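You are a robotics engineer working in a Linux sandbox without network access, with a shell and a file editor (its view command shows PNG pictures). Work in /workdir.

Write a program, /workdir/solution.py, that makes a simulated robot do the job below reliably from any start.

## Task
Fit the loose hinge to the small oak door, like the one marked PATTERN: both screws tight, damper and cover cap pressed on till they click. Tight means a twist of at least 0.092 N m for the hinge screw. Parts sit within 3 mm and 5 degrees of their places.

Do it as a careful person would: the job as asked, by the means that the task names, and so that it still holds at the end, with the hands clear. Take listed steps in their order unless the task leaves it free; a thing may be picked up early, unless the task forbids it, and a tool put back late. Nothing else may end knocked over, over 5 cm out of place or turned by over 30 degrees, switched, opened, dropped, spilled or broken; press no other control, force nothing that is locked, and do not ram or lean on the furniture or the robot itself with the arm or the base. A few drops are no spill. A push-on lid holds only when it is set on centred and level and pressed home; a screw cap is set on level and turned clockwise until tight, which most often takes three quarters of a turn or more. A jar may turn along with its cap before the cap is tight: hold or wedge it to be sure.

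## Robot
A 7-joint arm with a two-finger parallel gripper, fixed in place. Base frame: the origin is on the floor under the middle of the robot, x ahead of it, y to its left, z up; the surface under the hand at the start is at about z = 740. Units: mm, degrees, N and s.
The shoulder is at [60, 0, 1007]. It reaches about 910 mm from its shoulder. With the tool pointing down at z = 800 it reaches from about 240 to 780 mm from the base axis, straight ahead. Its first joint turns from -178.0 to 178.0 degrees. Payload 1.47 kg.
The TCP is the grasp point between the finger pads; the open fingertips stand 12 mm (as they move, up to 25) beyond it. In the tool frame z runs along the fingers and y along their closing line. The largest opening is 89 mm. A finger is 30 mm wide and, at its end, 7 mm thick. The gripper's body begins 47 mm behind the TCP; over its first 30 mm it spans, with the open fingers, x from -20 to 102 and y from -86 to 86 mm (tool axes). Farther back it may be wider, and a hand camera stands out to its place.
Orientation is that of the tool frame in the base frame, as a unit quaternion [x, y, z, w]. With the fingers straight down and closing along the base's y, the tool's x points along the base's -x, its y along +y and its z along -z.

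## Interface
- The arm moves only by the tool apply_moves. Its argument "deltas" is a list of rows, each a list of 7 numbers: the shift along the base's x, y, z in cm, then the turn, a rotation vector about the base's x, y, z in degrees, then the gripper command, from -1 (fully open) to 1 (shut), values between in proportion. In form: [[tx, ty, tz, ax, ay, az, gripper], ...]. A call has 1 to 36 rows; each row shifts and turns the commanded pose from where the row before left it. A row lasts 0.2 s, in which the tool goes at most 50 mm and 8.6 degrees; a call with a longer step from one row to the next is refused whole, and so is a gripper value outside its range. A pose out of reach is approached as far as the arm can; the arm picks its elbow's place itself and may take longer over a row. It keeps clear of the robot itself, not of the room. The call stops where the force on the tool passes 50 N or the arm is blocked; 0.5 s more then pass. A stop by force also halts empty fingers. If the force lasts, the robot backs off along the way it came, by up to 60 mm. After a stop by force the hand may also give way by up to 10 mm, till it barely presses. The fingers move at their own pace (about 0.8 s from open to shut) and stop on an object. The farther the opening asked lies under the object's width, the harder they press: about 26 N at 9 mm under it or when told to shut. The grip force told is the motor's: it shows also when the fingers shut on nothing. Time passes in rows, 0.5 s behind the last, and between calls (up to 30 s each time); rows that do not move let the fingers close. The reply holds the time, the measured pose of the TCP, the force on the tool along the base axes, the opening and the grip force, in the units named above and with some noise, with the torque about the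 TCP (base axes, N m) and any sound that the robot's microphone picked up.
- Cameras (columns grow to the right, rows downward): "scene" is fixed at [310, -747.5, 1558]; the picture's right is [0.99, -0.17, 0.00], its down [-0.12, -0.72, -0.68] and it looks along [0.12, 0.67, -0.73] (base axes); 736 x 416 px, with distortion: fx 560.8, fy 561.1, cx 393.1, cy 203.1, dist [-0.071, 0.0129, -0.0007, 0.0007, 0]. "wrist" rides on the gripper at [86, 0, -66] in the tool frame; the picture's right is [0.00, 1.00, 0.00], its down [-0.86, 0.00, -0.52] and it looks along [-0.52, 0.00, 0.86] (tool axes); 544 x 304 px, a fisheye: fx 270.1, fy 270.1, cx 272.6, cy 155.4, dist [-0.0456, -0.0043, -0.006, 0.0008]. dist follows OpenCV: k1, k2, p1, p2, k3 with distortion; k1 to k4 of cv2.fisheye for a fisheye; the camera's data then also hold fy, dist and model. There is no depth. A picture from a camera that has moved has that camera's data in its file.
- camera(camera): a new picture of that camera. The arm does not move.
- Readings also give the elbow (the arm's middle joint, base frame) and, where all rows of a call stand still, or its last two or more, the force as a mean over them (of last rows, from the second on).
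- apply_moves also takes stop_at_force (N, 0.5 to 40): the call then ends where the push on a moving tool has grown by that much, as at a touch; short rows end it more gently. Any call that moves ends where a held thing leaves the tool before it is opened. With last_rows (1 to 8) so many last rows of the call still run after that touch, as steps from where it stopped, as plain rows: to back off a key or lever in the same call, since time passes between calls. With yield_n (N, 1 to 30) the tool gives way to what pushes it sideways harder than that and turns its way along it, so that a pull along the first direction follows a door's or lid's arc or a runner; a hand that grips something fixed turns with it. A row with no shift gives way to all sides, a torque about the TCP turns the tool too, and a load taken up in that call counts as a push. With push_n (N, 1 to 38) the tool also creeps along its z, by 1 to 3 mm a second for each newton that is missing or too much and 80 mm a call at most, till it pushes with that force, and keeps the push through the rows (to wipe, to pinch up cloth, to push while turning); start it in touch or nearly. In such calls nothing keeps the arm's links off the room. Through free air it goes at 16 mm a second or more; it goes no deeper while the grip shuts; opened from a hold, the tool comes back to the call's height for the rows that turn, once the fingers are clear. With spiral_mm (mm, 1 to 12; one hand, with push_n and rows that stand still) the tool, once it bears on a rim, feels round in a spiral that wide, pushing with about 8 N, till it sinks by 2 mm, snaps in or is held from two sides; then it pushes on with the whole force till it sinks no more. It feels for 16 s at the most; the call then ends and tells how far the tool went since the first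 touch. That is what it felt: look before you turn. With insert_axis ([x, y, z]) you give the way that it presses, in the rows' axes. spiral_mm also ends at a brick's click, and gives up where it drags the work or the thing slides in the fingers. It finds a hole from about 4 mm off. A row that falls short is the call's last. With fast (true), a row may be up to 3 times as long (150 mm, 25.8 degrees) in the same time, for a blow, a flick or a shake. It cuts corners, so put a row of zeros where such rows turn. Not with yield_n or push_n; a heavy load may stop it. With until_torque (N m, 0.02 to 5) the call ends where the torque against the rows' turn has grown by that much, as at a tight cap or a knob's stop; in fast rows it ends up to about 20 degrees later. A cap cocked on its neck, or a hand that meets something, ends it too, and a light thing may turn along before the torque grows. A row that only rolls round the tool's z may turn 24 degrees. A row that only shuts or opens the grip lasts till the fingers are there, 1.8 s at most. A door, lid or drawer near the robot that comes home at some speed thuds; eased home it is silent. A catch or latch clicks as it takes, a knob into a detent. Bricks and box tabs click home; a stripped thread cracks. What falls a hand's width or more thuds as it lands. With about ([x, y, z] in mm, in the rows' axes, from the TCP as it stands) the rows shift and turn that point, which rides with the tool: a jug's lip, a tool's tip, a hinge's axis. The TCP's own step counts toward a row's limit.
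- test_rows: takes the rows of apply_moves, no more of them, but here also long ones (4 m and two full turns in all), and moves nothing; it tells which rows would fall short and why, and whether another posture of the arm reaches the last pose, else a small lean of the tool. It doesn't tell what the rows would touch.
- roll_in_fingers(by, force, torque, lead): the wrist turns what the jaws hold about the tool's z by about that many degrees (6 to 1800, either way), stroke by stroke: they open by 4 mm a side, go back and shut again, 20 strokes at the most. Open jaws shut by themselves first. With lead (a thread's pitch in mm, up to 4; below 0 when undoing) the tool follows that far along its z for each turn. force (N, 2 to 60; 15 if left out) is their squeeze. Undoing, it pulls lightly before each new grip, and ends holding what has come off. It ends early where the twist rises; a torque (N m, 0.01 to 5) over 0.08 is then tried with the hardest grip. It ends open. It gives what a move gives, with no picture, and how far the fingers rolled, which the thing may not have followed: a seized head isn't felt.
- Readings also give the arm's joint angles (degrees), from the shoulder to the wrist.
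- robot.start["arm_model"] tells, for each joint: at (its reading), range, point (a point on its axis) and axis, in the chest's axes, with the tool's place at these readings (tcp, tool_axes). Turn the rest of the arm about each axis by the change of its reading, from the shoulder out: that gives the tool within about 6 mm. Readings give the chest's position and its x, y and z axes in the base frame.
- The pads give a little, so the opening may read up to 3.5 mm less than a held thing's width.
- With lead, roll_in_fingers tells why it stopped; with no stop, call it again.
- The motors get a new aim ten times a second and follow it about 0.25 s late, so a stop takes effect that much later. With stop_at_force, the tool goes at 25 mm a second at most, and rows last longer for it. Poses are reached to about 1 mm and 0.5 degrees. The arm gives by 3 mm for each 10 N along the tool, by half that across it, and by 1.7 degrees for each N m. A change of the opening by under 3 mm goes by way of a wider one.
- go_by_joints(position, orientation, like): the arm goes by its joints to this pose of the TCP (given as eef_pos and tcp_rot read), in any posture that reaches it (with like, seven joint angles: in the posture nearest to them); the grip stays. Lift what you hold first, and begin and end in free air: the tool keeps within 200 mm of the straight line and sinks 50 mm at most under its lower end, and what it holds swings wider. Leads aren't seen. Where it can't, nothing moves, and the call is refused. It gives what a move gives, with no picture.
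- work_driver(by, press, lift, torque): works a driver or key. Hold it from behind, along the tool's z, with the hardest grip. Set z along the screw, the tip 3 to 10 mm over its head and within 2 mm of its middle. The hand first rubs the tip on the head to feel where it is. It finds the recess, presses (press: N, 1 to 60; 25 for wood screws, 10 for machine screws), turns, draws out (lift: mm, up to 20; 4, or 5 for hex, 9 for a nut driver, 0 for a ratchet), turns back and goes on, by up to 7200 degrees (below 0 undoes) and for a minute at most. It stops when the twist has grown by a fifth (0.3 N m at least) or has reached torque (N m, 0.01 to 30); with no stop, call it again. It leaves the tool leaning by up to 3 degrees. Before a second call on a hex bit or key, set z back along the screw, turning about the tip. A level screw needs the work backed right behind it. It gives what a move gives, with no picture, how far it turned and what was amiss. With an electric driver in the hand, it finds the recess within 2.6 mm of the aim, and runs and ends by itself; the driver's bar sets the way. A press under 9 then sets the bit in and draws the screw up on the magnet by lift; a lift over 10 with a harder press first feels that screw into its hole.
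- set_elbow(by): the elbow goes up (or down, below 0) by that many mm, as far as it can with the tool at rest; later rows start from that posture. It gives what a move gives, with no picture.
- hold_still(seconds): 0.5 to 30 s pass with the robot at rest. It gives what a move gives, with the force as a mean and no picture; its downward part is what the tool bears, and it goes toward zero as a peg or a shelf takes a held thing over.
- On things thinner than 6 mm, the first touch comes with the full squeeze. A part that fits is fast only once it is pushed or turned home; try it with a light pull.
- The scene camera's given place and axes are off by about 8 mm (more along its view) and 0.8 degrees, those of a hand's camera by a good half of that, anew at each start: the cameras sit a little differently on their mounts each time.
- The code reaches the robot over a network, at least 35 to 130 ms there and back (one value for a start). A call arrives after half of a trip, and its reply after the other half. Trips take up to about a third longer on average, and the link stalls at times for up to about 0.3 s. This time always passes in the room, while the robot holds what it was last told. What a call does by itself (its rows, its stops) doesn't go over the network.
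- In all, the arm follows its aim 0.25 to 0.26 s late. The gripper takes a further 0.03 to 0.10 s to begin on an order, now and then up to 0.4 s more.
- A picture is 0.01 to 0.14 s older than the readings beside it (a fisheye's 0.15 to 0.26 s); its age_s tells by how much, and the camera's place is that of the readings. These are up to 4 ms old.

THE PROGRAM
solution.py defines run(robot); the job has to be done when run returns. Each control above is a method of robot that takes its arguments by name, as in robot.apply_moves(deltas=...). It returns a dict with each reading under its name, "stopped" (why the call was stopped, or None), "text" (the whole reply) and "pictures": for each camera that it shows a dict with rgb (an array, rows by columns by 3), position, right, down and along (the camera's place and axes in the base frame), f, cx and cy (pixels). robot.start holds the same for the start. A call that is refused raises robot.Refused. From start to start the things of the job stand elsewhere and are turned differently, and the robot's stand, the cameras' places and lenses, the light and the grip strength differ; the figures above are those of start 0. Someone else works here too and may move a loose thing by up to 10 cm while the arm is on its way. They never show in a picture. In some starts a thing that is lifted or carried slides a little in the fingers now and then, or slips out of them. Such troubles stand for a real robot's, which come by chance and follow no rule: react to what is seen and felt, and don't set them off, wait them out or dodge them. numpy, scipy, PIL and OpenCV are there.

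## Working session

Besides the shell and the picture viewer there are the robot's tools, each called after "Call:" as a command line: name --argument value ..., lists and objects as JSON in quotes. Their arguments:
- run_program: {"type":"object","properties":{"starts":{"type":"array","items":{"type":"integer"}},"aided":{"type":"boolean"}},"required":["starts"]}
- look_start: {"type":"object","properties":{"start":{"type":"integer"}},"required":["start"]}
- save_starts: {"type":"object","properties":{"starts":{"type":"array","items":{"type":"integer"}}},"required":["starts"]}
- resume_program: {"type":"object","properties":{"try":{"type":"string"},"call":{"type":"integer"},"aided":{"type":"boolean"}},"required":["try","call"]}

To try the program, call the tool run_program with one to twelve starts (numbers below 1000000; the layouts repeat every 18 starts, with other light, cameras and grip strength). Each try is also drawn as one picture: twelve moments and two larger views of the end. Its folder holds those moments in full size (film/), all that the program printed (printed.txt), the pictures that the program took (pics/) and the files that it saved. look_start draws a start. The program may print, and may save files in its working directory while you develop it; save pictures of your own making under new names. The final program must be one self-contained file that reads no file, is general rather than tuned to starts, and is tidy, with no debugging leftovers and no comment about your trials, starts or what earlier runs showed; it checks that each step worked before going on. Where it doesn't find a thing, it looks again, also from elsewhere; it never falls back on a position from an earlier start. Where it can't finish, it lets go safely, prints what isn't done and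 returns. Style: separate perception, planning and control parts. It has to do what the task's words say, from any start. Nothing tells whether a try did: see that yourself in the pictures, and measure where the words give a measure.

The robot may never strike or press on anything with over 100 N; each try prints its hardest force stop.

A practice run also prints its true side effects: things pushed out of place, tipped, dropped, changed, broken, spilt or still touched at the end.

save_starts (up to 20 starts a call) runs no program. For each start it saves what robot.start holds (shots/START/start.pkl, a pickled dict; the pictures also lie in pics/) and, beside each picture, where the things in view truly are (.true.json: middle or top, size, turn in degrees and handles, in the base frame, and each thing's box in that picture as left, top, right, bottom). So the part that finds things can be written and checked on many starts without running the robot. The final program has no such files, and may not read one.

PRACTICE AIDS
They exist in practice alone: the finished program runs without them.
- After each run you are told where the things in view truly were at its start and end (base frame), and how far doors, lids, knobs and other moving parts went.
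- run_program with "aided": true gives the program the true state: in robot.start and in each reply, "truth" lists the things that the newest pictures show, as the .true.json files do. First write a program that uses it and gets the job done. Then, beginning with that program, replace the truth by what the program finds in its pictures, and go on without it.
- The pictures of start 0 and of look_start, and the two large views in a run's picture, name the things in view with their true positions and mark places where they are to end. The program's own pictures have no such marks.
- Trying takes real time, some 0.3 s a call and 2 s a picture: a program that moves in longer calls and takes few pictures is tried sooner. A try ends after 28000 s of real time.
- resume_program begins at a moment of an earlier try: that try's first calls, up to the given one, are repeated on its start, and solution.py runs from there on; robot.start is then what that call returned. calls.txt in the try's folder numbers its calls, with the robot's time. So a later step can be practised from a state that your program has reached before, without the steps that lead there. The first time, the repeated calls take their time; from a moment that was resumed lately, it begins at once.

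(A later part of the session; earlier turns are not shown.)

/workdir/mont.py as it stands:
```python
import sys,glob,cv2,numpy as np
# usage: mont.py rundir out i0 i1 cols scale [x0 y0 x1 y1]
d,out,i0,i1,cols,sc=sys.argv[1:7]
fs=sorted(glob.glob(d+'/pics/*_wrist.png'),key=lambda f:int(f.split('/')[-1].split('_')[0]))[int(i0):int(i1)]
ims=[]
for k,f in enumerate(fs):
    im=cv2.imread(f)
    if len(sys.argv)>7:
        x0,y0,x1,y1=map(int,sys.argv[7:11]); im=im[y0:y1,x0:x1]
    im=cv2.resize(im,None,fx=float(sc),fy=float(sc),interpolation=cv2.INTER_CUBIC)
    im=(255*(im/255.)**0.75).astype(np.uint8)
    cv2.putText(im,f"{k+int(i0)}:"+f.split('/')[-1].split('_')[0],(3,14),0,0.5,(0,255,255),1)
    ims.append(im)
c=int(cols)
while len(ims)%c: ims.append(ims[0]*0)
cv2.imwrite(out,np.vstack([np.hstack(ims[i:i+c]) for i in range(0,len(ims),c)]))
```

View /workdir/pics/a.png

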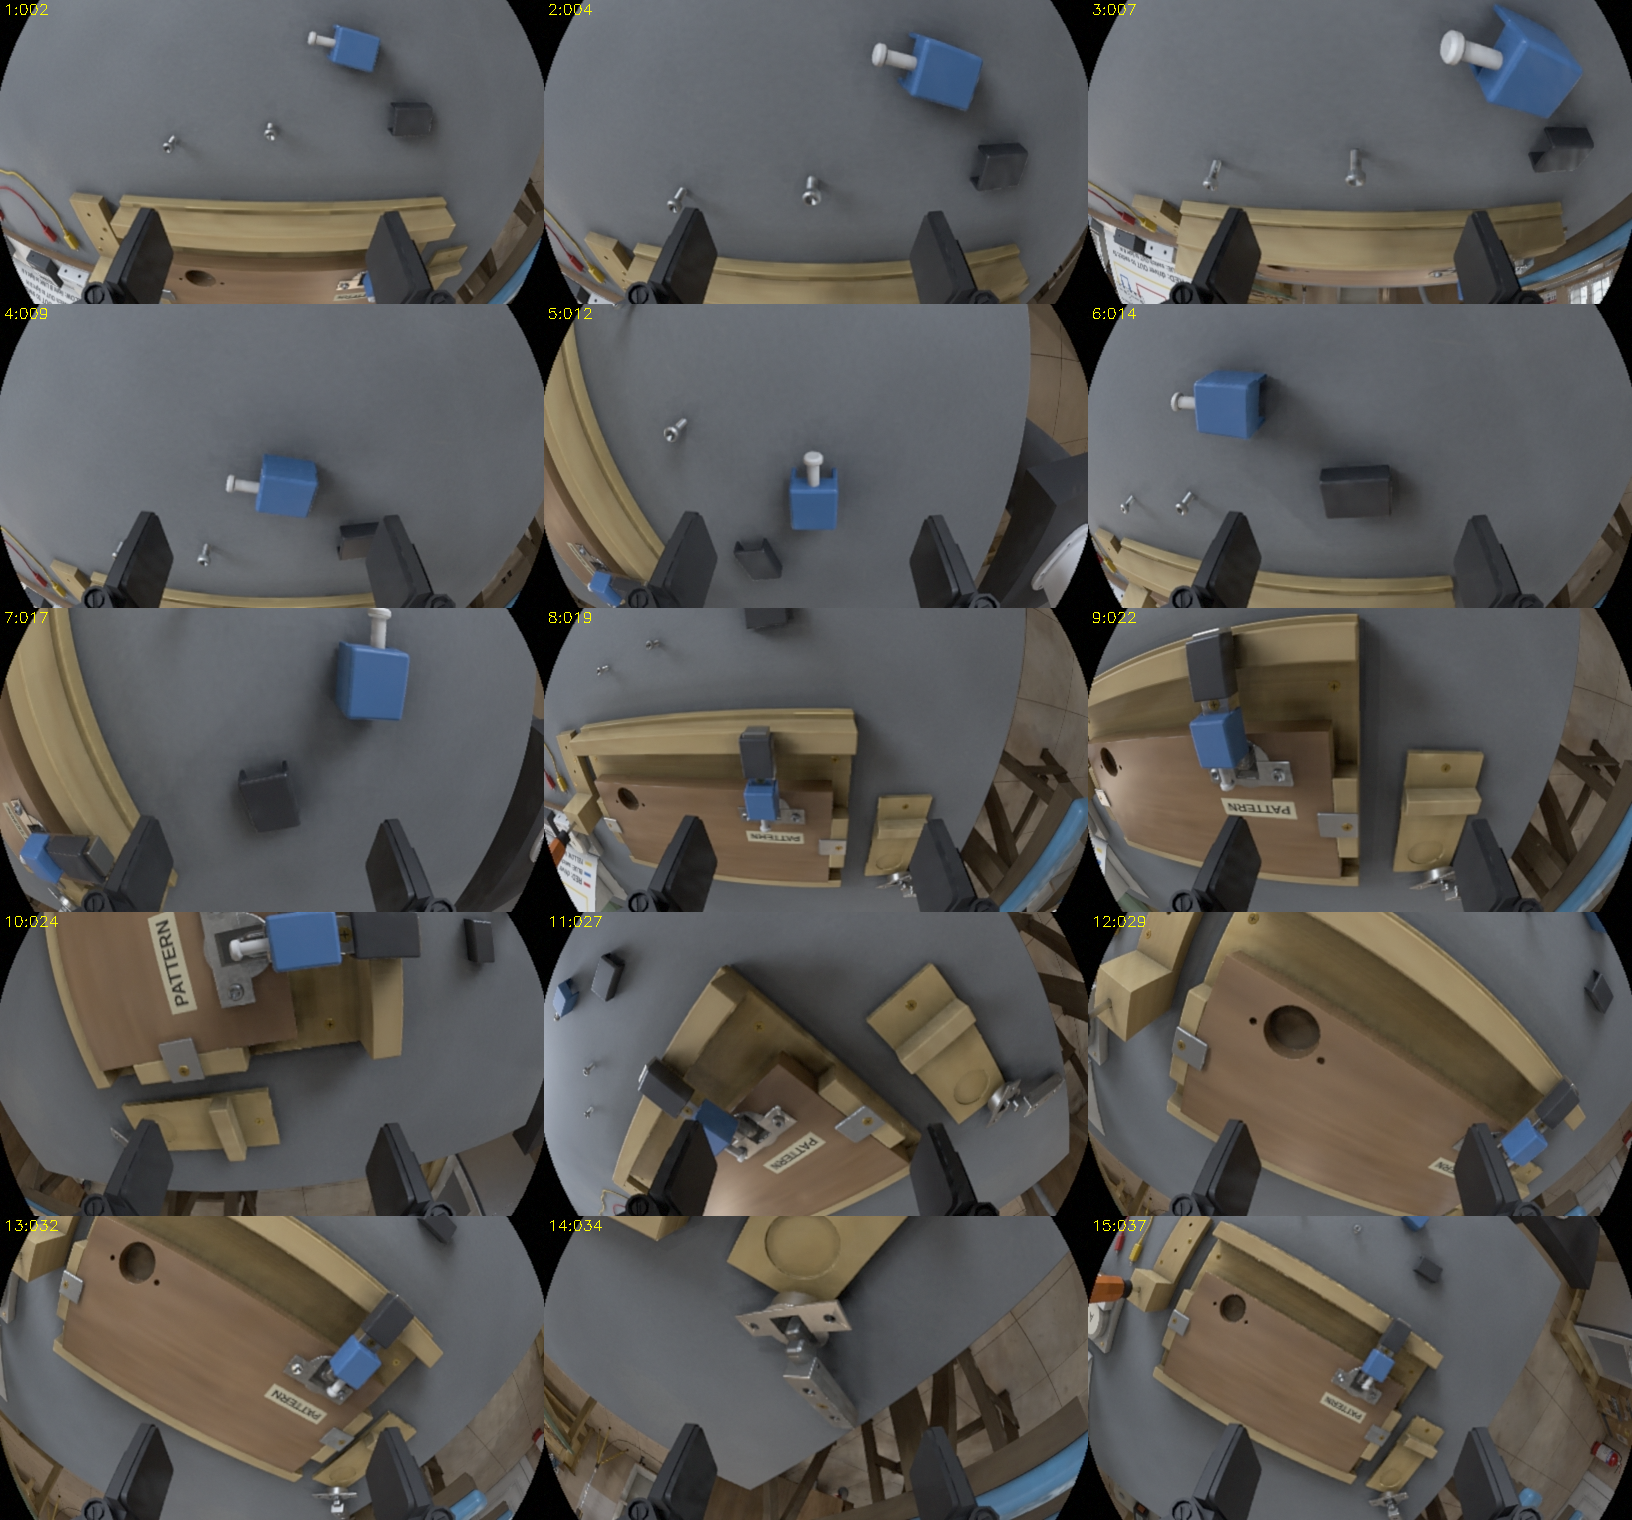

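```bash
cd /workdir; cat > t.py <<'E'
import pickle,numpy as np
from scipy.spatial.transform import Rotation as Rot
np.set_printoptions(precision=3,suppress=True,linewidth=200)
for i in range(18):
    d=pickle.load(open(f'shots/{i}/start.pkl','rb'));w=d['pictures']['wrist']
    m=d['arm_model'];R=np.array(m['tool_axes']).T
    C=np.array([w['right'],w['down'],w['along']]).T
    print(i,R.T@(w['position']-d['eef_pos']),(R.T@C).T.ravel(),w['cx'],w['cy'],w['dist'])
def zero(m):
    P=np.array(m['point']);A=np.array(m['axis']);q=np.radians(m['at']);t=np.array(m['tcp']);R=np.array(m['tool_axes']).T
    for j in range(7):
        r=Rot.from_rotvec(-q[j]*A[j]/np.linalg.norm(A[j])).as_matrix()
        P[j+1:]=(P[j+1:]-P[j])@r.T+P[j];A[j+1:]=A[j+1:]@r.T;t=r@(t-P[j])+P[j];R=r@R
    return P,A,t,R
for i in (0,2,4):
    m=pickle.load(open(f'shots/{i}/start.pkl','rb'))['arm_model']
    P,A,t,R=zero(m);print(np.hstack([P,A]),t,R.ravel(),m['range'])
E
python3 t.py
```

```text
0 [ 86.907  -1.091 -65.991] [-0.001  1.     0.001 -0.856  0.    -0.516 -0.516 -0.001  0.856] 272.6 155.4 [-0.046 -0.004 -0.006  0.001]
1 [ 85.78    1.103 -66.125] [ 0.001  1.     0.001 -0.857  0.001 -0.516 -0.516 -0.001  0.857] 272.6 155.4 [-0.046 -0.004 -0.006  0.001]
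2 [ 85.547  -0.771 -65.668] [-0.001  1.    -0.    -0.855 -0.001 -0.518 -0.518 -0.001  0.855] 272.6 155.4 [-0.046 -0.004 -0.006  0.001]
3 [ 85.881   0.957 -65.826] [ 0.     1.     0.    -0.855  0.    -0.518 -0.518  0.     0.855] 272.6 155.4 [-0.046 -0.004 -0.006  0.001]
4 [ 85.494  -0.881 -66.108] [-0.     1.    -0.    -0.856 -0.    -0.516 -0.516 -0.     0.856] 272.6 155.4 [-0.046 -0.004 -0.006  0.001]
5 [ 85.793  -1.332 -65.908] [-0.     1.    -0.002 -0.856 -0.001 -0.517 -0.517  0.001  0.856] 272.6 155.4 [-0.046 -0.004 -0.006  0.001]
6 [ 87.773   0.95  -65.935] [-0.001  1.    -0.001 -0.856 -0.001 -0.517 -0.517  0.     0.856] 272.6 155.4 [-0.046 -0.004 -0.006  0.001]
7 [ 86.693   1.7   -65.809] [-0.001  1.    -0.    -0.856 -0.001 -0.516 -0.516 -0.     0.856] 272.6 155.4 [-0.046 -0.004 -0.006  0.001]
8 [ 86.4    -1.274 -65.9  ] [-0.     1.     0.    -0.856 -0.    -0.517 -0.517 -0.001  0.856] 272.6 155.4 [-0.046 -0.004 -0.006  0.001]
9 [ 86.215  -0.879 -65.983] [-0.     1.    -0.001 -0.856 -0.    -0.517 -0.517  0.     0.856] 272.6 155.4 [-0.046 -0.004 -0.006  0.001]
10 [ 88.2     0.509 -66.   ] [ 0.     1.     0.    -0.856  0.    -0.516 -0.516 -0.     0.856] 272.6 155.4 [-0.046 -0.004 -0.006  0.001]
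11 [ 87.8   0.6 -65.8] [-0.     1.     0.    -0.855 -0.    -0.519 -0.519 -0.     0.855] 272.6 155.4 [-0.046 -0.004 -0.006  0.001]
12 [ 85.474   0.374 -65.934] [-0.001  1.    -0.    -0.856 -0.001 -0.517 -0.517 -0.     0.856] 272.6 155.4 [-0.046 -0.004 -0.006  0.001]
13 [ 86.323   1.217 -65.866] [ 0.001  1.    -0.001 -0.856  0.    -0.517 -0.517  0.001  0.856] 272.6 155.4 [-0.046 -0.004 -0.006  0.001]
14 [ 85.595  -1.021 -65.608] [-0.001  1.     0.001 -0.856 -0.    -0.518 -0.518 -0.001  0.856] 272.6 155.4 [-0.046 -0.004 -0.006  0.001]
15 [ 86.393  -1.417 -65.709] [-0.001  1.     0.    -0.856 -0.    -0.517 -0.517 -0.001  0.856] 272.6 155.4 [-0.046 -0.004 -0.006  0.001]
16 [ 87.701   0.829 -65.931] [-0.     1.     0.001 -0.856  0.    -0.518 -0.518 -0.001  0.856] 272.6 155.4 [-0.046 -0.004 -0.006  0.001]
17 [ 87.3    -1.007 -65.7  ] [ 0.     1.     0.001 -0.856  0.001 -0.518 -0.518 -0.001  0.856] 272.6 155.4 [-0.046 -0.004 -0.006  0.001]
[[ 60.      0.      0.      0.      0.      1.   ]
 [ 60.      0.      0.      0.      1.      0.   ]
 [ 59.99   -0.037 293.016   0.     -0.      1.   ]
 [112.483   0.007 293.065  -0.      1.     -0.   ]
 [ 34.981   0.033 635.641  -0.      0.      1.   ]
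 [ 34.981   0.033 635.641  -0.      1.     -0.   ]
 [-41.044   0.016 732.633  -0.      0.      1.   ]] [-41.13    0.017 882.433] [-1.  0. -0. -0. -1.  0. -0.  0.  1.] [[-175.0, 175.0], [-116.0, 118.0], [-175.0, 175.0], [-3.0, 181.0], [-175.0, 175.0], [-95.0, 178.0], [-175.0, 175.0]]
[[ 60.      0.      0.      0.      0.      1.   ]
 [ 60.      0.      0.      0.      1.      0.   ]
 [ 59.983  -0.026 292.952  -0.     -0.      1.   ]
 [112.456  -0.059 293.019   0.      1.      0.   ]
 [ 34.879  -0.086 635.499  -0.     -0.      1.   ]
 [ 34.879  -0.086 635.499   0.      1.      0.   ]
 [-41.13   -0.059 732.44    0.     -0.      1.   ]] [-41.146  -0.125 882.24 ] [-1. -0.  0.  0. -1. -0.  0. -0.  1.] [[-175.0, 175.0], [-116.0, 118.0], [-175.0, 175.0], [-3.0, 181.0], [-175.0, 175.0], [-95.0, 178.0], [-175.0, 175.0]]
[[ 60.      0.      0.      0.      0.      1.   ]
 [ 60.      0.      0.     -0.      1.      0.   ]
 [ 60.054   0.004 293.023   0.      0.      1.   ]
 [112.54   -0.029 293.019   0.      1.     -0.   ]
 [ 35.062   0.074 635.524  -0.      0.      1.   ]
 [ 35.062   0.074 635.524  -0.      1.     -0.   ]
 [-40.901   0.018 732.535   0.      0.      1.   ]] [-40.911   0.028 882.335] [-1.  0.  0. -0. -1.  0.  0.  0.  1.] [[-175.0, 175.0], [-116.0, 118.0], [-175.0, 175.0], [-3.0, 181.0], [-175.0, 175.0], [-95.0, 178.0], [-175.0, 175.0]]
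```

```bash
cd /workdir; cat > t.py <<'E'
import pickle,numpy as np,re
from scipy.spatial.transform import Rotation as Rot
np.set_printoptions(precision=2,suppress=True,linewidth=200)
o=pickle.load(open('runs/002_start0/out.pkl','rb'))
t=open('runs/002_start0/printed.txt').read()
P=[eval(x) for x in re.findall(r'eef_pos: (.*)',t)];Q=[eval(x) for x in re.findall(r'tcp_rot: (.*)',t)]
T=[eval(x) for x in re.findall(r'\d (\(.*\)) clock',t)]
for r,p,q,tt in zip(o,P,Q,T):
    w=r['pictures']['wrist'];R=Rot.from_quat(q).as_matrix();C=np.array([w['right'],w['down'],w['along']]).T
    print(np.array(p)-tt,R.T@(w['position']-p), w['position']-R@[86,0,-66]-tt,w['position']-R@[86,0,-66]-p,np.degrees(np.arctan2(-(R.T@C)[0,2],(R.T@C)[2,2])),w['age_s'],r['taken'])
print(w['position'].tolist(),w['right'].tolist())
E
python3 t.py
```

```text
[-0.4  0.6  0.4] [ 86.8  -0.8 -65.9] [-1.2 -0.2  0.3] [-0.8 -0.8 -0.1] 31.05907416950363 0.196 
[0.8 0.8 1.2] [ 86.7  -1.3 -66.1] [ 0.1 -0.5  1.3] [-0.7 -1.3  0.1] 31.097390760922007 0.192 
[0.1 0.1 0.6] [ 86.82  -1.   -66.23] [-0.74 -0.9   0.46] [-0.84 -1.   -0.14] 31.006360045191865 0.212 
[ 0.2 -0.2  1.5] [ 86.94  -0.79 -65.95] [-0.74 -1.    1.44] [-0.94 -0.8  -0.06] 31.030336361517488 0.195 
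[-0.5 -0.2  0.2] [ 87.48   0.43 -65.78] [-1.18 -1.58 -0.02] [-0.68 -1.38 -0.22] 31.11159494227855 0.195 
[0.2 0.8 0.3] [ 86.93  -0.91 -65.82] [-0.73 -0.1   0.13] [-0.93 -0.9  -0.17] 31.065680830763707 0.215 
[-0.2 -0.8  0.8] [ 87.48   0.13 -65.74] [-0.59 -2.23  0.55] [-0.39 -1.43 -0.25] 31.083552082209877 0.201 
[ 1.1 -1.2  0.4] [ 87.27  -1.07 -65.57] [-0.17 -2.27 -0.03] [-1.27 -1.07 -0.43] 31.10382774842759 0.188 
[1.9 0.9 0.3] [ 87.17  -1.27 -65.77] [ 0.73 -0.37  0.07] [-1.17 -1.27 -0.23] 31.09106788334122 0.188 
[-0.3 -1.1 -0.2] [ 87.53   0.19 -66.22] [-0.75 -2.58  0.02] [-0.45 -1.48  0.22] 31.04974148941592 0.204 
[-0.3 -2.3 -0.4] [ 85.93  -1.13 -65.77] [-1.07 -3.13 -0.62] [-0.77 -0.83 -0.22] 31.168278216034704 0.194 
[ 0.5  0.  -0.9] [ 87.62  -0.46 -65.92] [-0.59 -1.28 -0.98] [-1.09 -1.28 -0.08] 31.102323908353497 0.207 
[-0.2 -0.6  0. ] [ 87.37  -0.67 -65.72] [-0.96 -1.92 -0.29] [-0.76 -1.32 -0.29] 31.092941986522366 0.19 
[-1.4 -4.  -1.3] [ 87.68  -0.5  -66.08] [-2.49 -5.35 -1.52] [-1.09 -1.35 -0.22] 31.078716080671867 0.19 
[-0.8  2.2  0.7] [ 87.4   -1.26 -65.65] [-1.35  0.37  0.54] [-0.55 -1.83 -0.16] 31.094053776692576 0.21 
[554.1, -247.5, 1087.0] [-0.5241, 0.8303, 0.1891]
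```

```bash
mkdir -p /workdir/dev && cd /workdir && cat > dev/base.py <<'E'
import numpy as np, cv2, pickle, time
from scipy.spatial.transform import Rotation as Rot
from scipy.optimize import least_squares
np.set_printoptions(precision=2,suppress=True,linewidth=200)
def rot(v): return Rot.from_rotvec(np.asarray(v,float),degrees=True).as_matrix()
def rotvec(R): return Rot.from_matrix(R).as_rotvec(degrees=True)
def rz(a): return rot([0,0,a])
def pose(p=(0,0,0),R=None):
    T=np.eye(4);T[:3,3]=p
    if R is not None: T[:3,:3]=R
    return T
def inv(T): return pose(-T[:3,:3].T@T[:3,3],T[:3,:3].T)
def apply(T,P): return np.asarray(P,float)@T[:3,:3].T+T[:3,3]
def twist(x): return pose(x[:3],rot(x[3:6]))
def down(heading,pitch=0):
    "tool x (camera side) along heading; pitch 31 makes the camera look straight down"
    return rz(heading)@np.diag([1.,-1,-1])@rot([0,pitch,0])
a_=np.radians(31.1)
MOUNT=pose([86,0,-66],np.array([[0,1,0],[-np.cos(a_),0,-np.sin(a_)],[-np.sin(a_),0,np.cos(a_)]]).T)
def view_pose(target,dist,heading,tilt):
    "camera on the heading side of target, its axis tilted from vertical"
    R=down(heading,31.1-tilt)
    c=np.asarray(target,float)-dist*(R@MOUNT[:3,2])
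    return pose(c-R@MOUNT[:3,3],R)
class View:
    def __init__(s,p):
        s.rgb=p['rgb'];s.T=pose(p['position'],Rot.from_matrix(np.array([p['right'],p['down'],p['along']]).T).as_matrix())
        s.f=np.array([p['f'],p.get('fy',p['f'])]);s.c=np.array([p['cx'],p['cy']]);s.d=np.array(p['dist']);s.fish=p['model']=='fisheye'
        s.T0=s.T.copy()
    def proj_cam(s,Q):
        k=s.d
        if s.fish:
            r=np.hypot(Q[...,0],Q[...,1])+1e-9;th=np.arctan2(r,Q[...,2]);t2=th*th
            g=th*(1+t2*(k[0]+t2*(k[1]+t2*(k[2]+t2*k[3]))))/r
            return Q[...,:2]*g[...,None]*s.f+s.c
        x=Q[...,0]/Q[...,2];y=Q[...,1]/Q[...,2];r2=x*x+y*y;g=1+r2*(k[0]+r2*(k[1]+r2*k[4]))
        return np.stack([x*g+2*k[2]*x*y+k[3]*(r2+2*x*x),y*g+k[2]*(r2+2*y*y)+2*k[3]*x*y],-1)*s.f+s.c
    def proj(s,P): return s.proj_cam((np.asarray(P,float)-s.T[:3,3])@s.T[:3,:3])
    def rays(s,uv):
        K=np.array([[s.f[0],0,s.c[0]],[0,s.f[1],s.c[1]],[0,0,1]]);uv=np.asarray(uv,float)
        u=(cv2.fisheye.undistortPoints if s.fish else cv2.undistortPoints)(uv.reshape(-1,1,2),K,s.d).reshape(-1,2)
        d=np.c_[u,np.ones(len(u))];d/=np.linalg.norm(d,axis=1)[:,None]
        return (d@s.T[:3,:3].T).reshape(uv.shape[:-1]+(3,))
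    def hit(s,uv,z):
        d=s.rays(uv);return s.T[:3,3]+d*((z-s.T[2,3])/d[...,2])[...,None]
    def sample(s,P,img=None,interp=cv2.INTER_CUBIC):
        uv=s.proj(P).astype(np.float32)
        return cv2.remap(s.rgb if img is None else img,uv[...,0],uv[...,1],interp)
class Kin:
    def __init__(s,start):
        m=start['arm_model'];c=np.array(start['chest position'])
        s.q0=np.array(m['at']);s.P=np.array(m['point'])+c;s.A=np.array(m['axis']);s.A/=np.linalg.norm(s.A,axis=1)[:,None]
        s.T=pose(np.array(m['tcp'])+c,Rot.from_matrix(np.array(m['tool_axes']).T).as_matrix());s.lim=np.array(m['range'])
    def fk(s,q):
        T=np.eye(4);P=[];A=[];Rs=rot(s.A*(q-s.q0)[:,None])
        for p,a,R in zip(s.P,s.A,Rs):
            P.append(apply(T,p));A.append(T[:3,:3]@a);T=T@pose(p-R@p,R)
        return T@s.T,np.array(P),np.array(A)
    def ik(s,T,q=None):
        w=apply(T,[0,0,-200]);az=np.degrees(np.arctan2(w[1],w[0]-60))
        hd=np.degrees(np.arctan2(T[0,1]+T[1,0],T[0,0]-T[1,1]))
        if q is None: q=np.array([az,20,0,100,0,60,(az-hd+180)%360-180.])
        q=np.array(q,float)
        for it in range(80):
            F,P,A=s.fk(q);e=np.r_[(T[:3,3]-F[:3,3])/300,np.radians(rotvec(T[:3,:3]@F[:3,:3].T))]
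            if np.abs(e).max()<1e-3: return q
            J=np.r_[np.cross(A,F[:3,3]-P).T/300,A.T]*[1,1,.3,1,1,1,1]
            dq=np.degrees(J.T@np.linalg.solve(J@J.T+1e-3*np.eye(6),e))*[1,1,.3,1,1,1,1]
            q=np.clip(q+dq*min(1,20/np.abs(dq).max()),s.lim[:,0]+3,s.lim[:,1]-3)
        return None
class Arm:
    def __init__(s,robot):
        s.r=robot;s.last=robot.start;s.g=-1;s.pics=[]
        if 'arm_model' in robot.start: s.kin=Kin(robot.start)
        else: s.kin=Kin(pickle.load(open('/workdir/shots/0/start.pkl','rb')))
        if 'eef_pos' not in s.last: s.last=robot.hold_still(seconds=0.5)
    @property
    def T(s): return pose(s.last['eef_pos'],Rot.from_quat(s.last['tcp_rot']).as_matrix())
    def rows(s,rows,**k):
        s.last=s.r.apply_moves(deltas=[[float(x) for x in r] for r in rows],**k);return s.last
    def by(s,d,w=(0,0,0),step=40,still=0,**k):
        d=np.array(d,float);w=np.array(w,float)
        n=int(max(1,np.ceil(np.linalg.norm(d)/step),np.ceil(np.linalg.norm(w)/8)))
        return s.rows([[*(d/n/10),*(w/n),s.g]]*n+[[0]*6+[s.g]]*still,**k)
    def line(s,T,**k):
        C=s.T;return s.by(T[:3,3]-C[:3,3],rotvec(T[:3,:3]@C[:3,:3].T),**k)
    def fine(s,T,n=3):
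        for i in range(n):
            s.line(T)
            if np.linalg.norm(s.T[:3,3]-T[:3,3])<0.25: break
    def jump(s,T):
        q=s.kin.ik(T)
        if q is None: print('no ik',T[:3,3]);return False
        try: s.last=s.r.go_by_joints(position=T[:3,3].tolist(),orientation=Rot.from_matrix(T[:3,:3]).as_quat().tolist(),like=q.tolist())
        except s.r.Refused as e: print('refused',e);return False
        return True
    def grip(s,mm):
        s.g=float(np.clip(1-2*mm/89,-1,1));return s.rows([[0]*6+[s.g]])
    def pic(s,cam='wrist'):
        r=s.r.camera(camera=cam);p=r['pictures'][cam];p['truth']=r.get('truth');p['read']={k:v for k,v in s.last.items() if k not in('pictures','truth')}
        s.pics.append(p);pickle.dump(s.pics,open('pics.pkl','wb'));return View(p)
    def say(s,tag=''):
        r=s.last;ex=[l for l in r['text'].split('\n') if l.split(':')[0] not in ('clock','eef_pos','tcp_rot','wrist_force','mean force','torque','finger_gap','grasp_force','joint angles','elbow','chest position','chest axes',"joints allow a turn about the tool's z of")]
        print(tag,r['clock'],r['eef_pos'],'F',r.get('mean force',r['wrist_force']),'M',r['torque'],'gap',r['finger_gap'],r['grasp_force'],r['stopped'],ex)
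E
cat > solution.py <<'E'
import sys; sys.path.insert(0,'/workdir/dev')
from base import *
def run(robot):
    a=Arm(robot)
    # start 16: driver at 589,-155
    V=[]
    for t in [(540,-60,770),(540,90,770),(540,240,770)]:
        for h,tl in [(0,10),(90,25),(-90,25),(150,20),(-150,20)]:
            V.append((t,330,h,tl))
    for h,tl in [(0,5),(0,35),(90,35),(60,15),(150,30),(-120,15)]: V.append(((535,0,775),190,h,tl))
    for h,tl in [(0,5),(0,40),(90,45),(-90,45),(-45,25),(45,25),(150,35),(-120,30)]: V.append(((510,190,790),150,h,tl))
    for h,tl in [(0,5),(0,30),(90,45),(-90,45),(-45,25),(45,25),(150,45),(-120,50),(180,50)]: V.append(((404,147,752),170,h,tl))
    for v in V:
        T=view_pose(*v)
        if T[2,3]<960 or a.T[2,3]<960:
            a.by([0,0,max(1,min(70,990-a.T[2,3]))])
            if not a.jump(pose([0,0,70])@T): continue
            a.line(T,still=1)
        elif not a.jump(T): continue
        a.say(str(v));print(a.T[:3,3]-T[:3,3],a.last['joint angles'])
        a.pic()
E
```

```text
(no output)
```

Call:
run_program --starts '[16]' --aided true

```text
start 16: the program ran to its end; ended at 183 s after 120 calls; force stops 0; side effects: none; picture: runs/003_start16/film.png
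truly, at the start (base frame, mm): loose cup hinge middle [404.0, 147.0, 751.0], turned -64.0 degrees; hinge screw middle [416.0, -209.0, 748.0], turned 72.0 degrees; hinge screw middle [746.0, -62.0, 748.0], turned -86.0 degrees; clip-on damper middle [517.0, 302.0, 750.0], turned 180.0 degrees; hinge cover cap middle [698.0, 357.0, 746.0], turned -85.0 degrees; orange cross screwdriver middle [589.0, -155.0, 833.0], turned 0.0 degrees; yellow plug middle [562.0, -241.0, 746.0], turned -176.0 degrees; red plug middle [563.0, -300.0, 746.0], turned -135.0 degrees; red link lead middle [505.0, -412.0, 743.0]
truly, at the end (base frame, mm): loose cup hinge middle [404.0, 147.0, 751.0], turned -64.0 degrees; hinge screw middle [416.0, -209.0, 748.0], turned 72.0 degrees; hinge screw middle [746.0, -62.0, 748.0], turned -86.0 degrees; clip-on damper middle [517.0, 302.0, 750.0], turned 180.0 degrees; hinge cover cap middle [698.0, 357.0, 746.0], turned -85.0 degrees; orange cross screwdriver middle [589.0, -155.0, 833.0], turned 0.0 degrees; yellow plug middle [562.0, -241.0, 746.0], turned -176.0 degrees
01] gap 88.6 0.1 None []
[-0.7   0.73 -1.96] [23.7, 9.9, -5.7, 127.1, 22.0, 40.6, 91.6]
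((510, 190, 790), 150, -45, 25) 116.2 [498.7, 199.4, 849.2] F [-0.6, 0.7, -0.4] M [0.03, -0.01, -0.03] gap 88.6 0.1 None []
[-0.62 -1.28 -1.98] [28.0, 10.4, -1.6, 125.7, -8.2, 42.3, 77.5]
((510, 190, 790), 150, 45, 25) 121.3 [496.9, 180.9, 851.0] F [-0.2, -0.2, 0.1] M [-0.02, 0.0, 0.0] gap 88.6 0.0 None []
[-2.42  1.58 -0.18] [22.4, 6.8, -0.6, 131.2, 4.0, 36.5, -26.3]
((510, 190, 790), 150, 150, 35) 126.5 [512.3, 189.8, 854.0] F [-0.4, 0.8, -0.4] M [0.02, -0.01, 0.0] gap 88.6 0.0 None []
[-1.38  1.93  1.13] [20.6, 11.1, 3.4, 123.8, -5.9, 43.0, -121.8]
((510, 190, 790), 150, -120, 30) 134.9 [514.3, 198.9, 851.9] F [1.4, -1.0, 0.3] M [0.03, 0.03, 0.0] gap 88.6 0.1 None []
[-0.56  0.48 -0.36] [24.7, 13.9, -0.8, 119.4, -0.7, 47.5, 144.2]
((404, 147, 752), 170, 0, 5) 139.8 [372.3, 147.3, 826.4] F [0.1, 0.1, 0.1] M [0.01, -0.01, 0.01] gap 88.6 0.0 None []
[1.68 0.3  2.15] [4.6, -17.3, 17.5, 168.5, -50.1, 5.7, 71.9]
((404, 147, 752), 170, 0, 30) 143.6 [404.3, 146.2, 833.5] F [-0.8, -0.4, -0.9] M [0.01, 0.0, 0.01] gap 88.6 0.0 None []
[ 0.02 -0.8   1.91] [23.8, -5.6, -0.6, 148.2, -0.8, 36.3, 23.7]
((404, 147, 752), 170, 90, 45) 148.1 [404.9, 166.3, 830.2] F [0.0, 1.0, 0.9] M [-0.04, 0.0, 0.03] gap 88.6 0.1 None []
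[ 0.9  -1.57  1.4 ] [31.0, 1.8, 0.2, 138.8, -16.1, 47.9, -47.0]
((404, 147, 752), 170, -90, 45) 154.1 [401.8, 124.4, 827.4] F [0.1, -0.1, 0.2] M [0.03, 0.04, -0.02] gap 88.6 0.1 None []
[-2.2  -1.73 -1.4 ] [15.0, -7.1, 0.1, 151.9, 24.4, 34.1, 84.9]
((404, 147, 752), 170, -45, 25) 157.8 [399.4, 151.6, 831.7] F [-0.3, 0.0, -0.2] M [-0.02, 0.0, 0.01] gap 88.6 0.1 None []
[ 0.11 -0.11  0.39] [24.5, -6.0, 1.7, 149.3, -9.6, 35.4, 78.9]
((404, 147, 752), 170, 45, 25) 162.9 [398.9, 143.8, 831.4] F [-0.2, 0.0, -0.5] M [-0.04, 0.01, 0.02] gap 88.6 0.1 None []
[-0.39  1.51  0.09] [21.5, -8.8, 0.8, 153.5, 4.9, 29.6, -27.2]
((404, 147, 752), 170, 150, 45) 167.5 [385.8, 160.4, 830.6] F [0.5, -1.5, -0.8] M [-0.02, -0.02, -0.05] gap 88.6 0.1 None []
[-0.12  2.96  1.8 ] [29.4, -9.6, 0.6, 154.9, -24.5, 29.9, -99.1]
((404, 147, 752), 170, -120, 50) 175.0 [392.3, 122.5, 824.3] F [-0.4, -0.5, -0.3] M [0.01, 0.03, 0.02] gap 88.6 0.2 None []
[ 2.04 -0.7  -2.39] [20.0, -12.5, -1.6, 161.3, 36.3, 20.7, 105.7]
((404, 147, 752), 170, 180, 50) 183.1 [375.5, 147.6, 826.6] F [0.9, 0.3, -0.2] M [0.02, 0.02, 0.0] gap 88.6 0.1 None []
[-1.01  0.6  -0.09] [22.6, -15.4, 1.9, 165.4, -29.0, 14.6, -128.2]
```

```bash
cd /workdir; grep -e refused -e 'no ik' runs/003_start16/printed.txt; python3 mont.py runs/003_start16 pics/a.png 16 40 4 1.15 100 30 440 260
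```

```text
no ik [504.34 219.41 998.78]
```

View /workdir/pics/a.png

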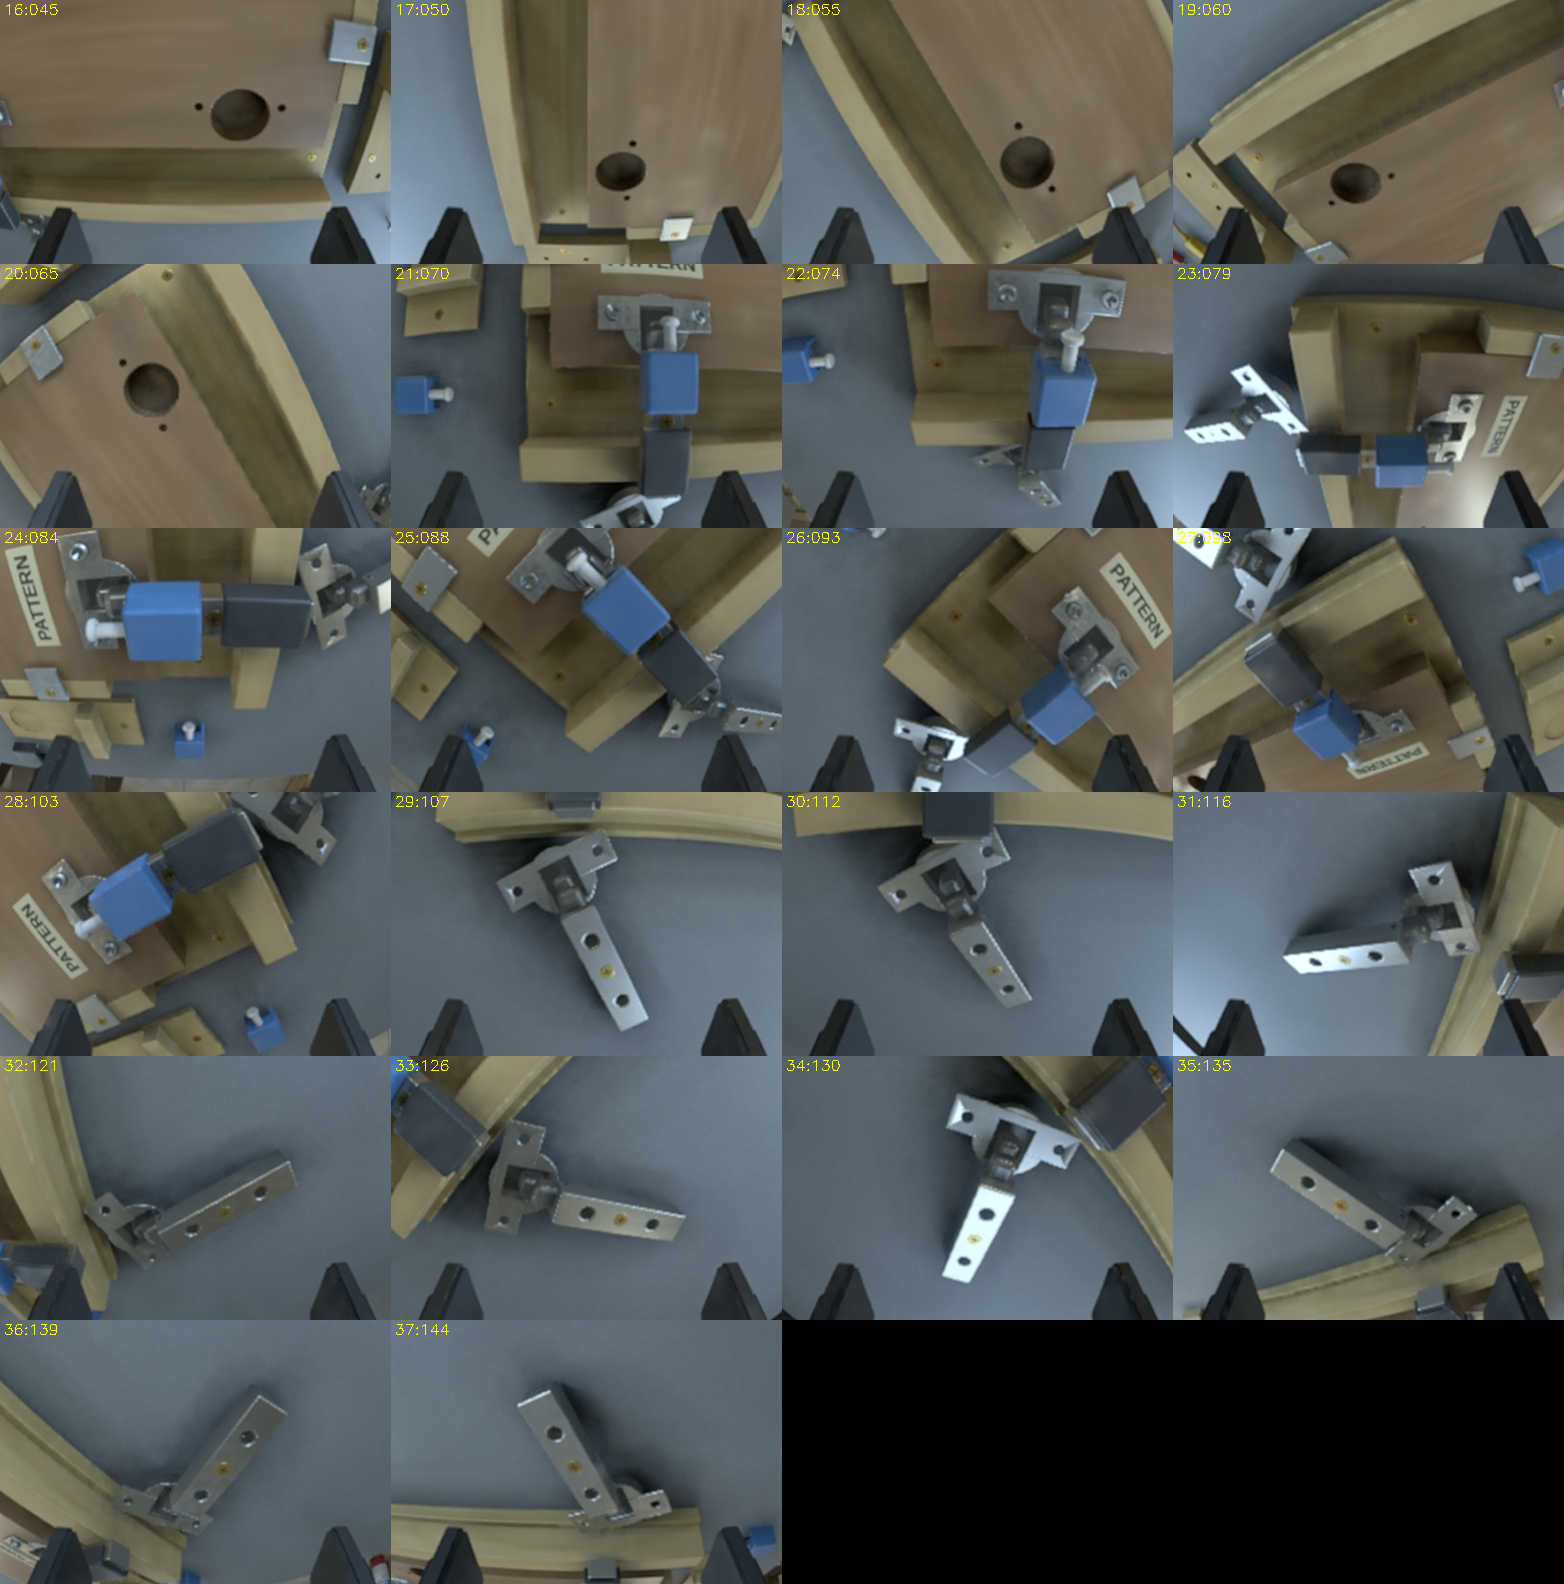

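```bash
cd /workdir; cat > dev/sfm.py <<'E'
from base import *
import sys
def load(run,x=None):
    P=pickle.load(open(run+'/pics.pkl','rb'));V=[View(p) for p in P]
    for v,p in zip(V,P): v.truth=p.get('truth');v.read=p.get('read')
    try:
        if x is None: x=np.load(run+'/mount.npy')
        for v in V:
            if v.fish: v.T=v.T0@twist(x)
    except FileNotFoundError: pass
    return V
def tri(O,D):
    M=np.eye(3)-D[:,:,None]*D[:,None,:]
    return np.linalg.solve(M.sum(0),(M@O[:,:,None]).sum(0))[:,0]
def ortho(v,x0,x1,y0,y1,z,res,T=np.eye(4)):
    X,Y=np.meshgrid(np.arange(x0,x1,res),np.arange(y0,y1,res),indexing='ij')
    return v.sample(apply(T,np.stack([X,Y,X*0+z],-1)))
def calib(run):
    V=[v for v in load(run,np.zeros(6)) if v.fish];sift=cv2.SIFT_create(contrastThreshold=0.015,enable_precise_upscale=True);F=[]
    for v in V:
        m=np.zeros(v.rgb.shape[:2],np.uint8);cv2.circle(m,(272,155),245,255,-1);m[195:,60:200]=0;m[195:,350:490]=0
        k,d=sift.detectAndCompute(cv2.cvtColor(v.rgb,cv2.COLOR_RGB2GRAY),m)
        ok=np.array([a.size<7 for a in k]);uv=np.array([a.pt for a in k])[ok];F.append((uv,d[ok],v.rays(uv)@v.T[:3,:3]))
    I=[];J=[];A=[];B=[];bf=cv2.BFMatcher()
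    for i in range(len(V)):
        for j in range(i):
            if np.linalg.norm(V[i].T[:3,3]-V[j].T[:3,3])<40 or len(F[j][1])<3: continue
            for a,b in bf.knnMatch(F[i][1],F[j][1],k=2):
                if a.distance<0.7*b.distance: I.append(i);J.append(j);A.append(F[i][2][a.queryIdx]);B.append(F[j][2][a.trainIdx])
    I,J,A,B=map(np.array,(I,J,A,B));T0=np.array([v.T0 for v in V])
    def sc(A,x):
        if len(x)<7: return A
        th=np.arccos(A[:,2]);t2=th*(1+x[6]/100);return np.c_[A[:,:2]*(np.sin(t2)/np.sin(th))[:,None],np.cos(t2)]
    def res(x):
        T=T0@twist(x);a=np.einsum('nij,nj->ni',T[I,:3,:3],sc(A,x));b=np.einsum('nij,nj->ni',T[J,:3,:3],sc(B,x));t=T[J,:3,3]-T[I,:3,3]
        return 270*(np.cross(a,b)*t).sum(1)/np.sqrt((np.cross(t,a)**2).sum(1)+(np.cross(t,b)**2).sum(1))
    x=np.zeros(6)
    for s in (4,1,.4): x=least_squares(res,x,loss='cauchy',f_scale=s).x
    r=res(x);print(len(r),x,np.median(abs(r)),(abs(r)<1).mean())
    x7=least_squares(res,np.r_[x,0],loss='cauchy',f_scale=.4).x;print(x7,np.median(abs(res(x7))))
    np.save(run+'/mount.npy',x)
if __name__=='__main__': calib(sys.argv[1])
E
python3 dev/sfm.py runs/003_start16; python3 mont.py runs/003_start16 pics/a.png 1 16 3 1
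```

```text
6782 [-1.75 -1.38  3.24 -0.13  0.36 -0.05] 5.785300341295805 0.4050427602477145
[-1.77 -1.45  3.76 -0.14  0.36 -0.05  0.22] 5.800555270104422
```

View /workdir/pics/a.png

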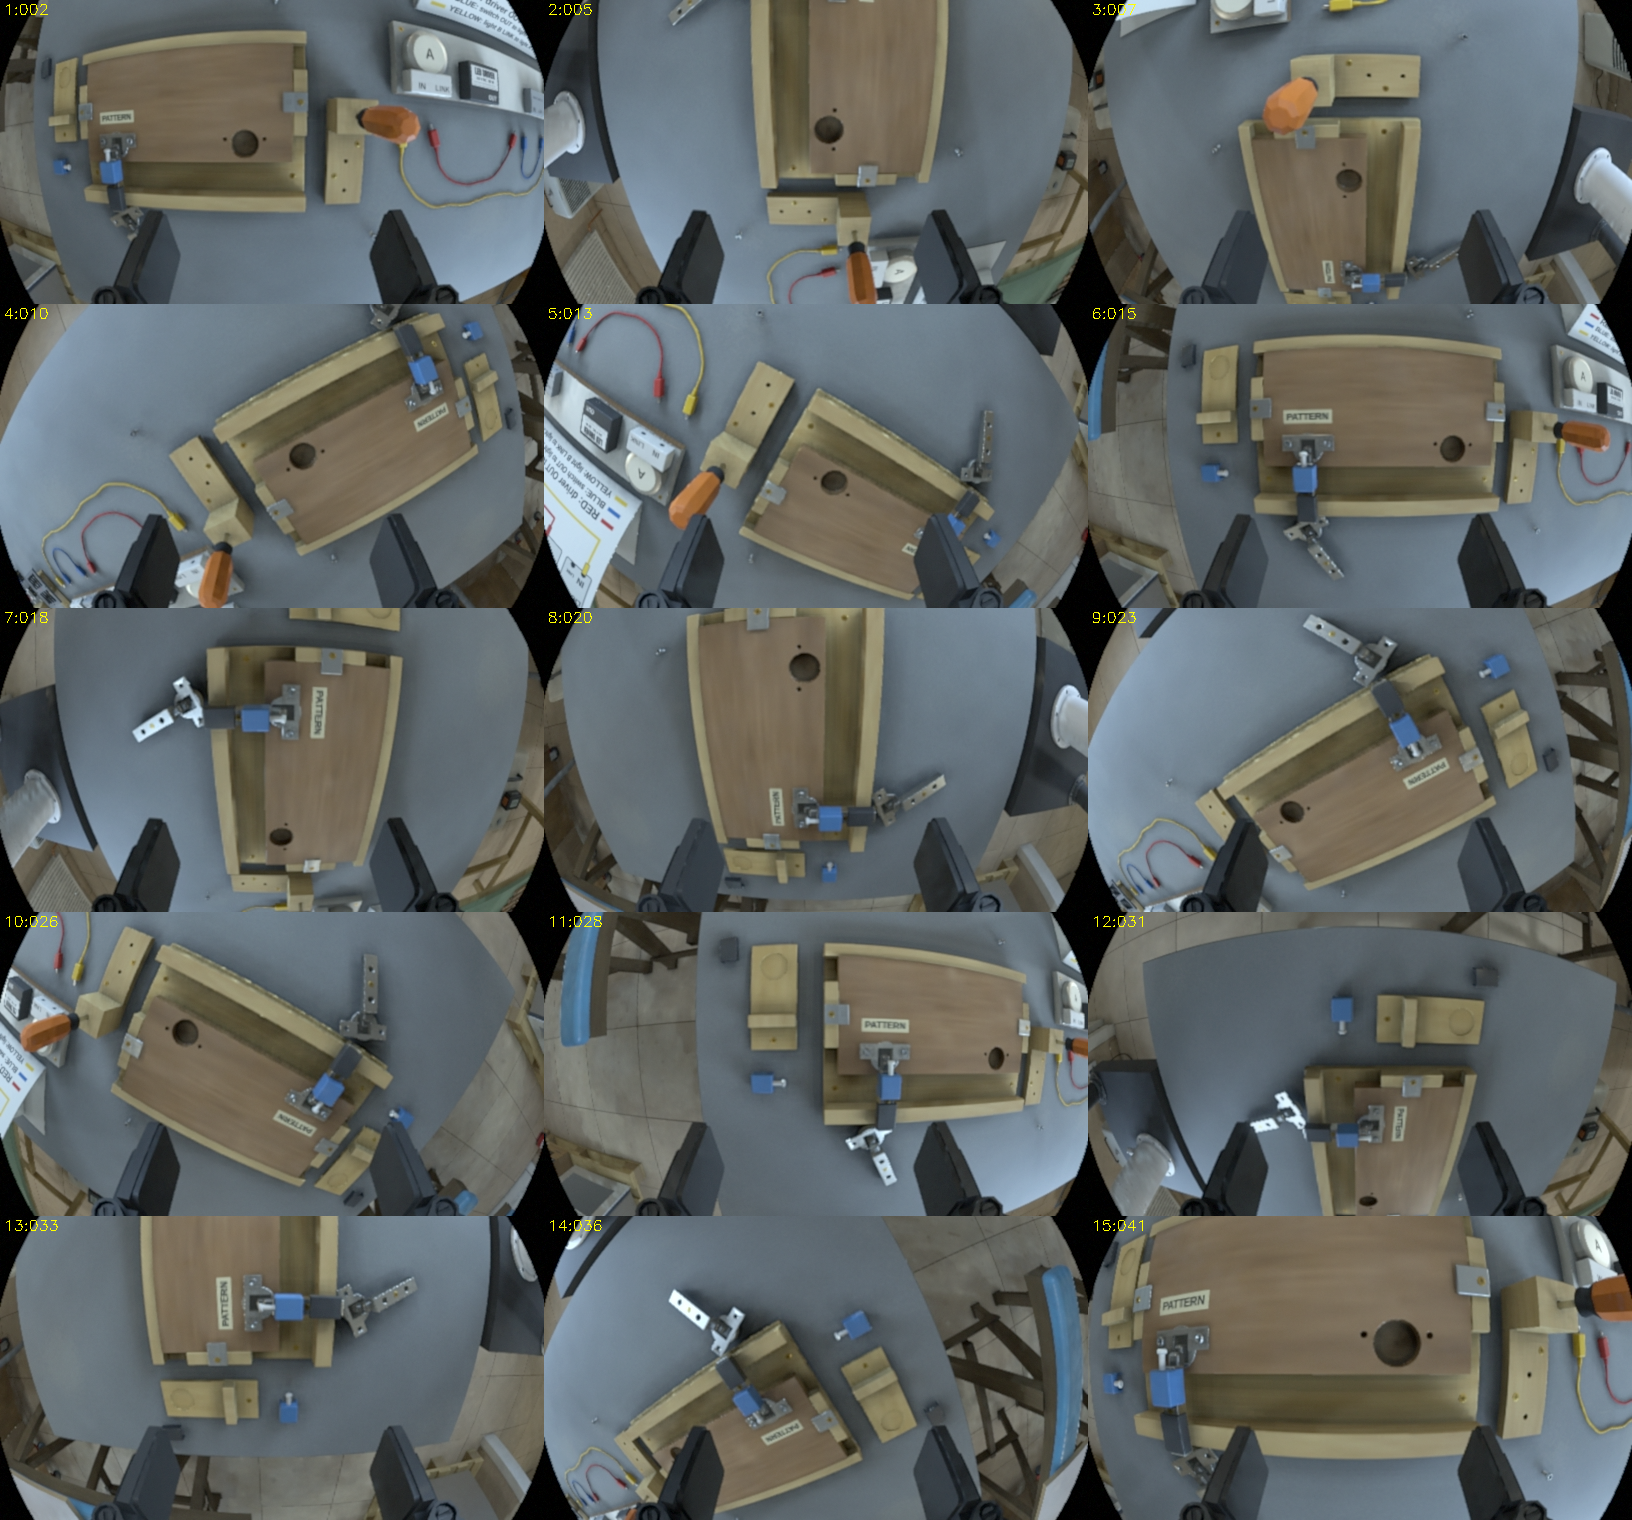

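```bash
cd /workdir; cat >> dev/sfm.py <<'E'
def grid(im,x0,y0,res,step=20):
    im=np.ascontiguousarray(im)
    for x in np.arange(np.ceil(x0/step)*step,x0+im.shape[0]*res,step):
        r=int(round((x-x0)/res));cv2.putText(im,str(int(x)),(0,r+4),0,.35,(255,255,0),1)
        for y in np.arange(np.ceil(y0/step)*step,y0+im.shape[1]*res,step):
            c=int(round((y-y0)/res));cv2.circle(im,(c,r),1,(255,0,0),-1)
    for y in np.arange(np.ceil(y0/step)*step,y0+im.shape[1]*res,step): cv2.putText(im,str(int(y)),(int((y-y0)/res)-10,10),0,.35,(255,255,0),1)
    return im
def save(f,im): cv2.imwrite('/workdir/pics/'+f,np.ascontiguousarray(np.clip(im,0,255).astype(np.uint8)[...,::-1]) if im.ndim==3 else im)
def fmask():
    m=np.zeros((304,544),np.uint8);cv2.circle(m,(272,155),255,1,-1);m[200:,70:190]=0;m[200:,360:480]=0;m[:2]=0;m[-2:]=0;return m
E
cat > t.py <<'E'
import sys;sys.path.insert(0,'dev')
from sfm import *
V=load('runs/003_start16')[:28]
x0,x1,y0,y1,res=440,720,-200,380,0.8
X,Y=np.meshgrid(np.arange(x0,x1,res),np.arange(y0,y1,res),indexing='ij');m=fmask()
G=[cv2.cvtColor(v.rgb,cv2.COLOR_RGB2LAB).astype(np.float32) for v in V]
G=[(g-cv2.GaussianBlur(g,(0,0),3))*[1,2,2] for g in G];G=[g.astype(np.float32) for g in G]
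zs=np.arange(735,830,1.);C=[]
for z in zs:
    P=np.stack([X,Y,X*0+z],-1);s=0;s2=0;n=0
    for v,g in zip(V,G):
        uv=v.proj(P).astype(np.float32);w=cv2.remap(m,uv[...,0],uv[...,1],0)*((v.T[2,3]-z)/np.linalg.norm(P-v.T[:3,3],axis=-1))**4
        a=cv2.remap(g,uv[...,0],uv[...,1],1);s=s+a*w[...,None];s2=s2+(a*a).sum(-1)*w;n=n+w
    C.append(cv2.GaussianBlur((s*s).sum(-1)/n,(0,0),2)/cv2.GaussianBlur(s2+n,(0,0),2))
C=np.array(C);Z=zs[C.argmax(0)];c=C.max(0);np.savez('hm.npz',Z=Z,c=c)
r2=.4
O=[]
X,Y=np.meshgrid(np.arange(x0,x1,r2),np.arange(y0,y1,r2),indexing='ij')
Zs=cv2.resize(cv2.medianBlur(Z.astype(np.float32),5),X.shape[::-1],interpolation=0)
P=np.stack([X,Y,Zs],-1);s=0;n=0
for v in V:
    w=v.sample(P,m,0)*((v.T[2,3]-Zs)/np.linalg.norm(P-v.T[:3,3],axis=-1))**24;s=s+v.sample(P)*w[...,None];n=n+w
im=grid(np.clip(s/n[...,None]*1.4,0,255).astype(np.uint8),x0,y0,r2)
h=cv2.applyColorMap(((Z-735)*2.6).astype(np.uint8),cv2.COLORMAP_TURBO)[...,::-1]*np.clip((c-.2)*3,0,1)[...,None]
h=cv2.resize(h.astype(np.uint8),X.shape[::-1],interpolation=0)
pk=(c==cv2.dilate(c,np.ones((25,29))))&(c>.4)
for i,j in zip(*np.nonzero(pk)): cv2.putText(h,str(int(Z[i,j]-740)),(2*j-8,2*i+4),0,.45,(255,255,255),1)
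save('a.png',np.vstack([im,h]))
E
time python3 t.py
```

```text
real	1m33.048s
user	1m20.202s
sys	0m18.516s
```

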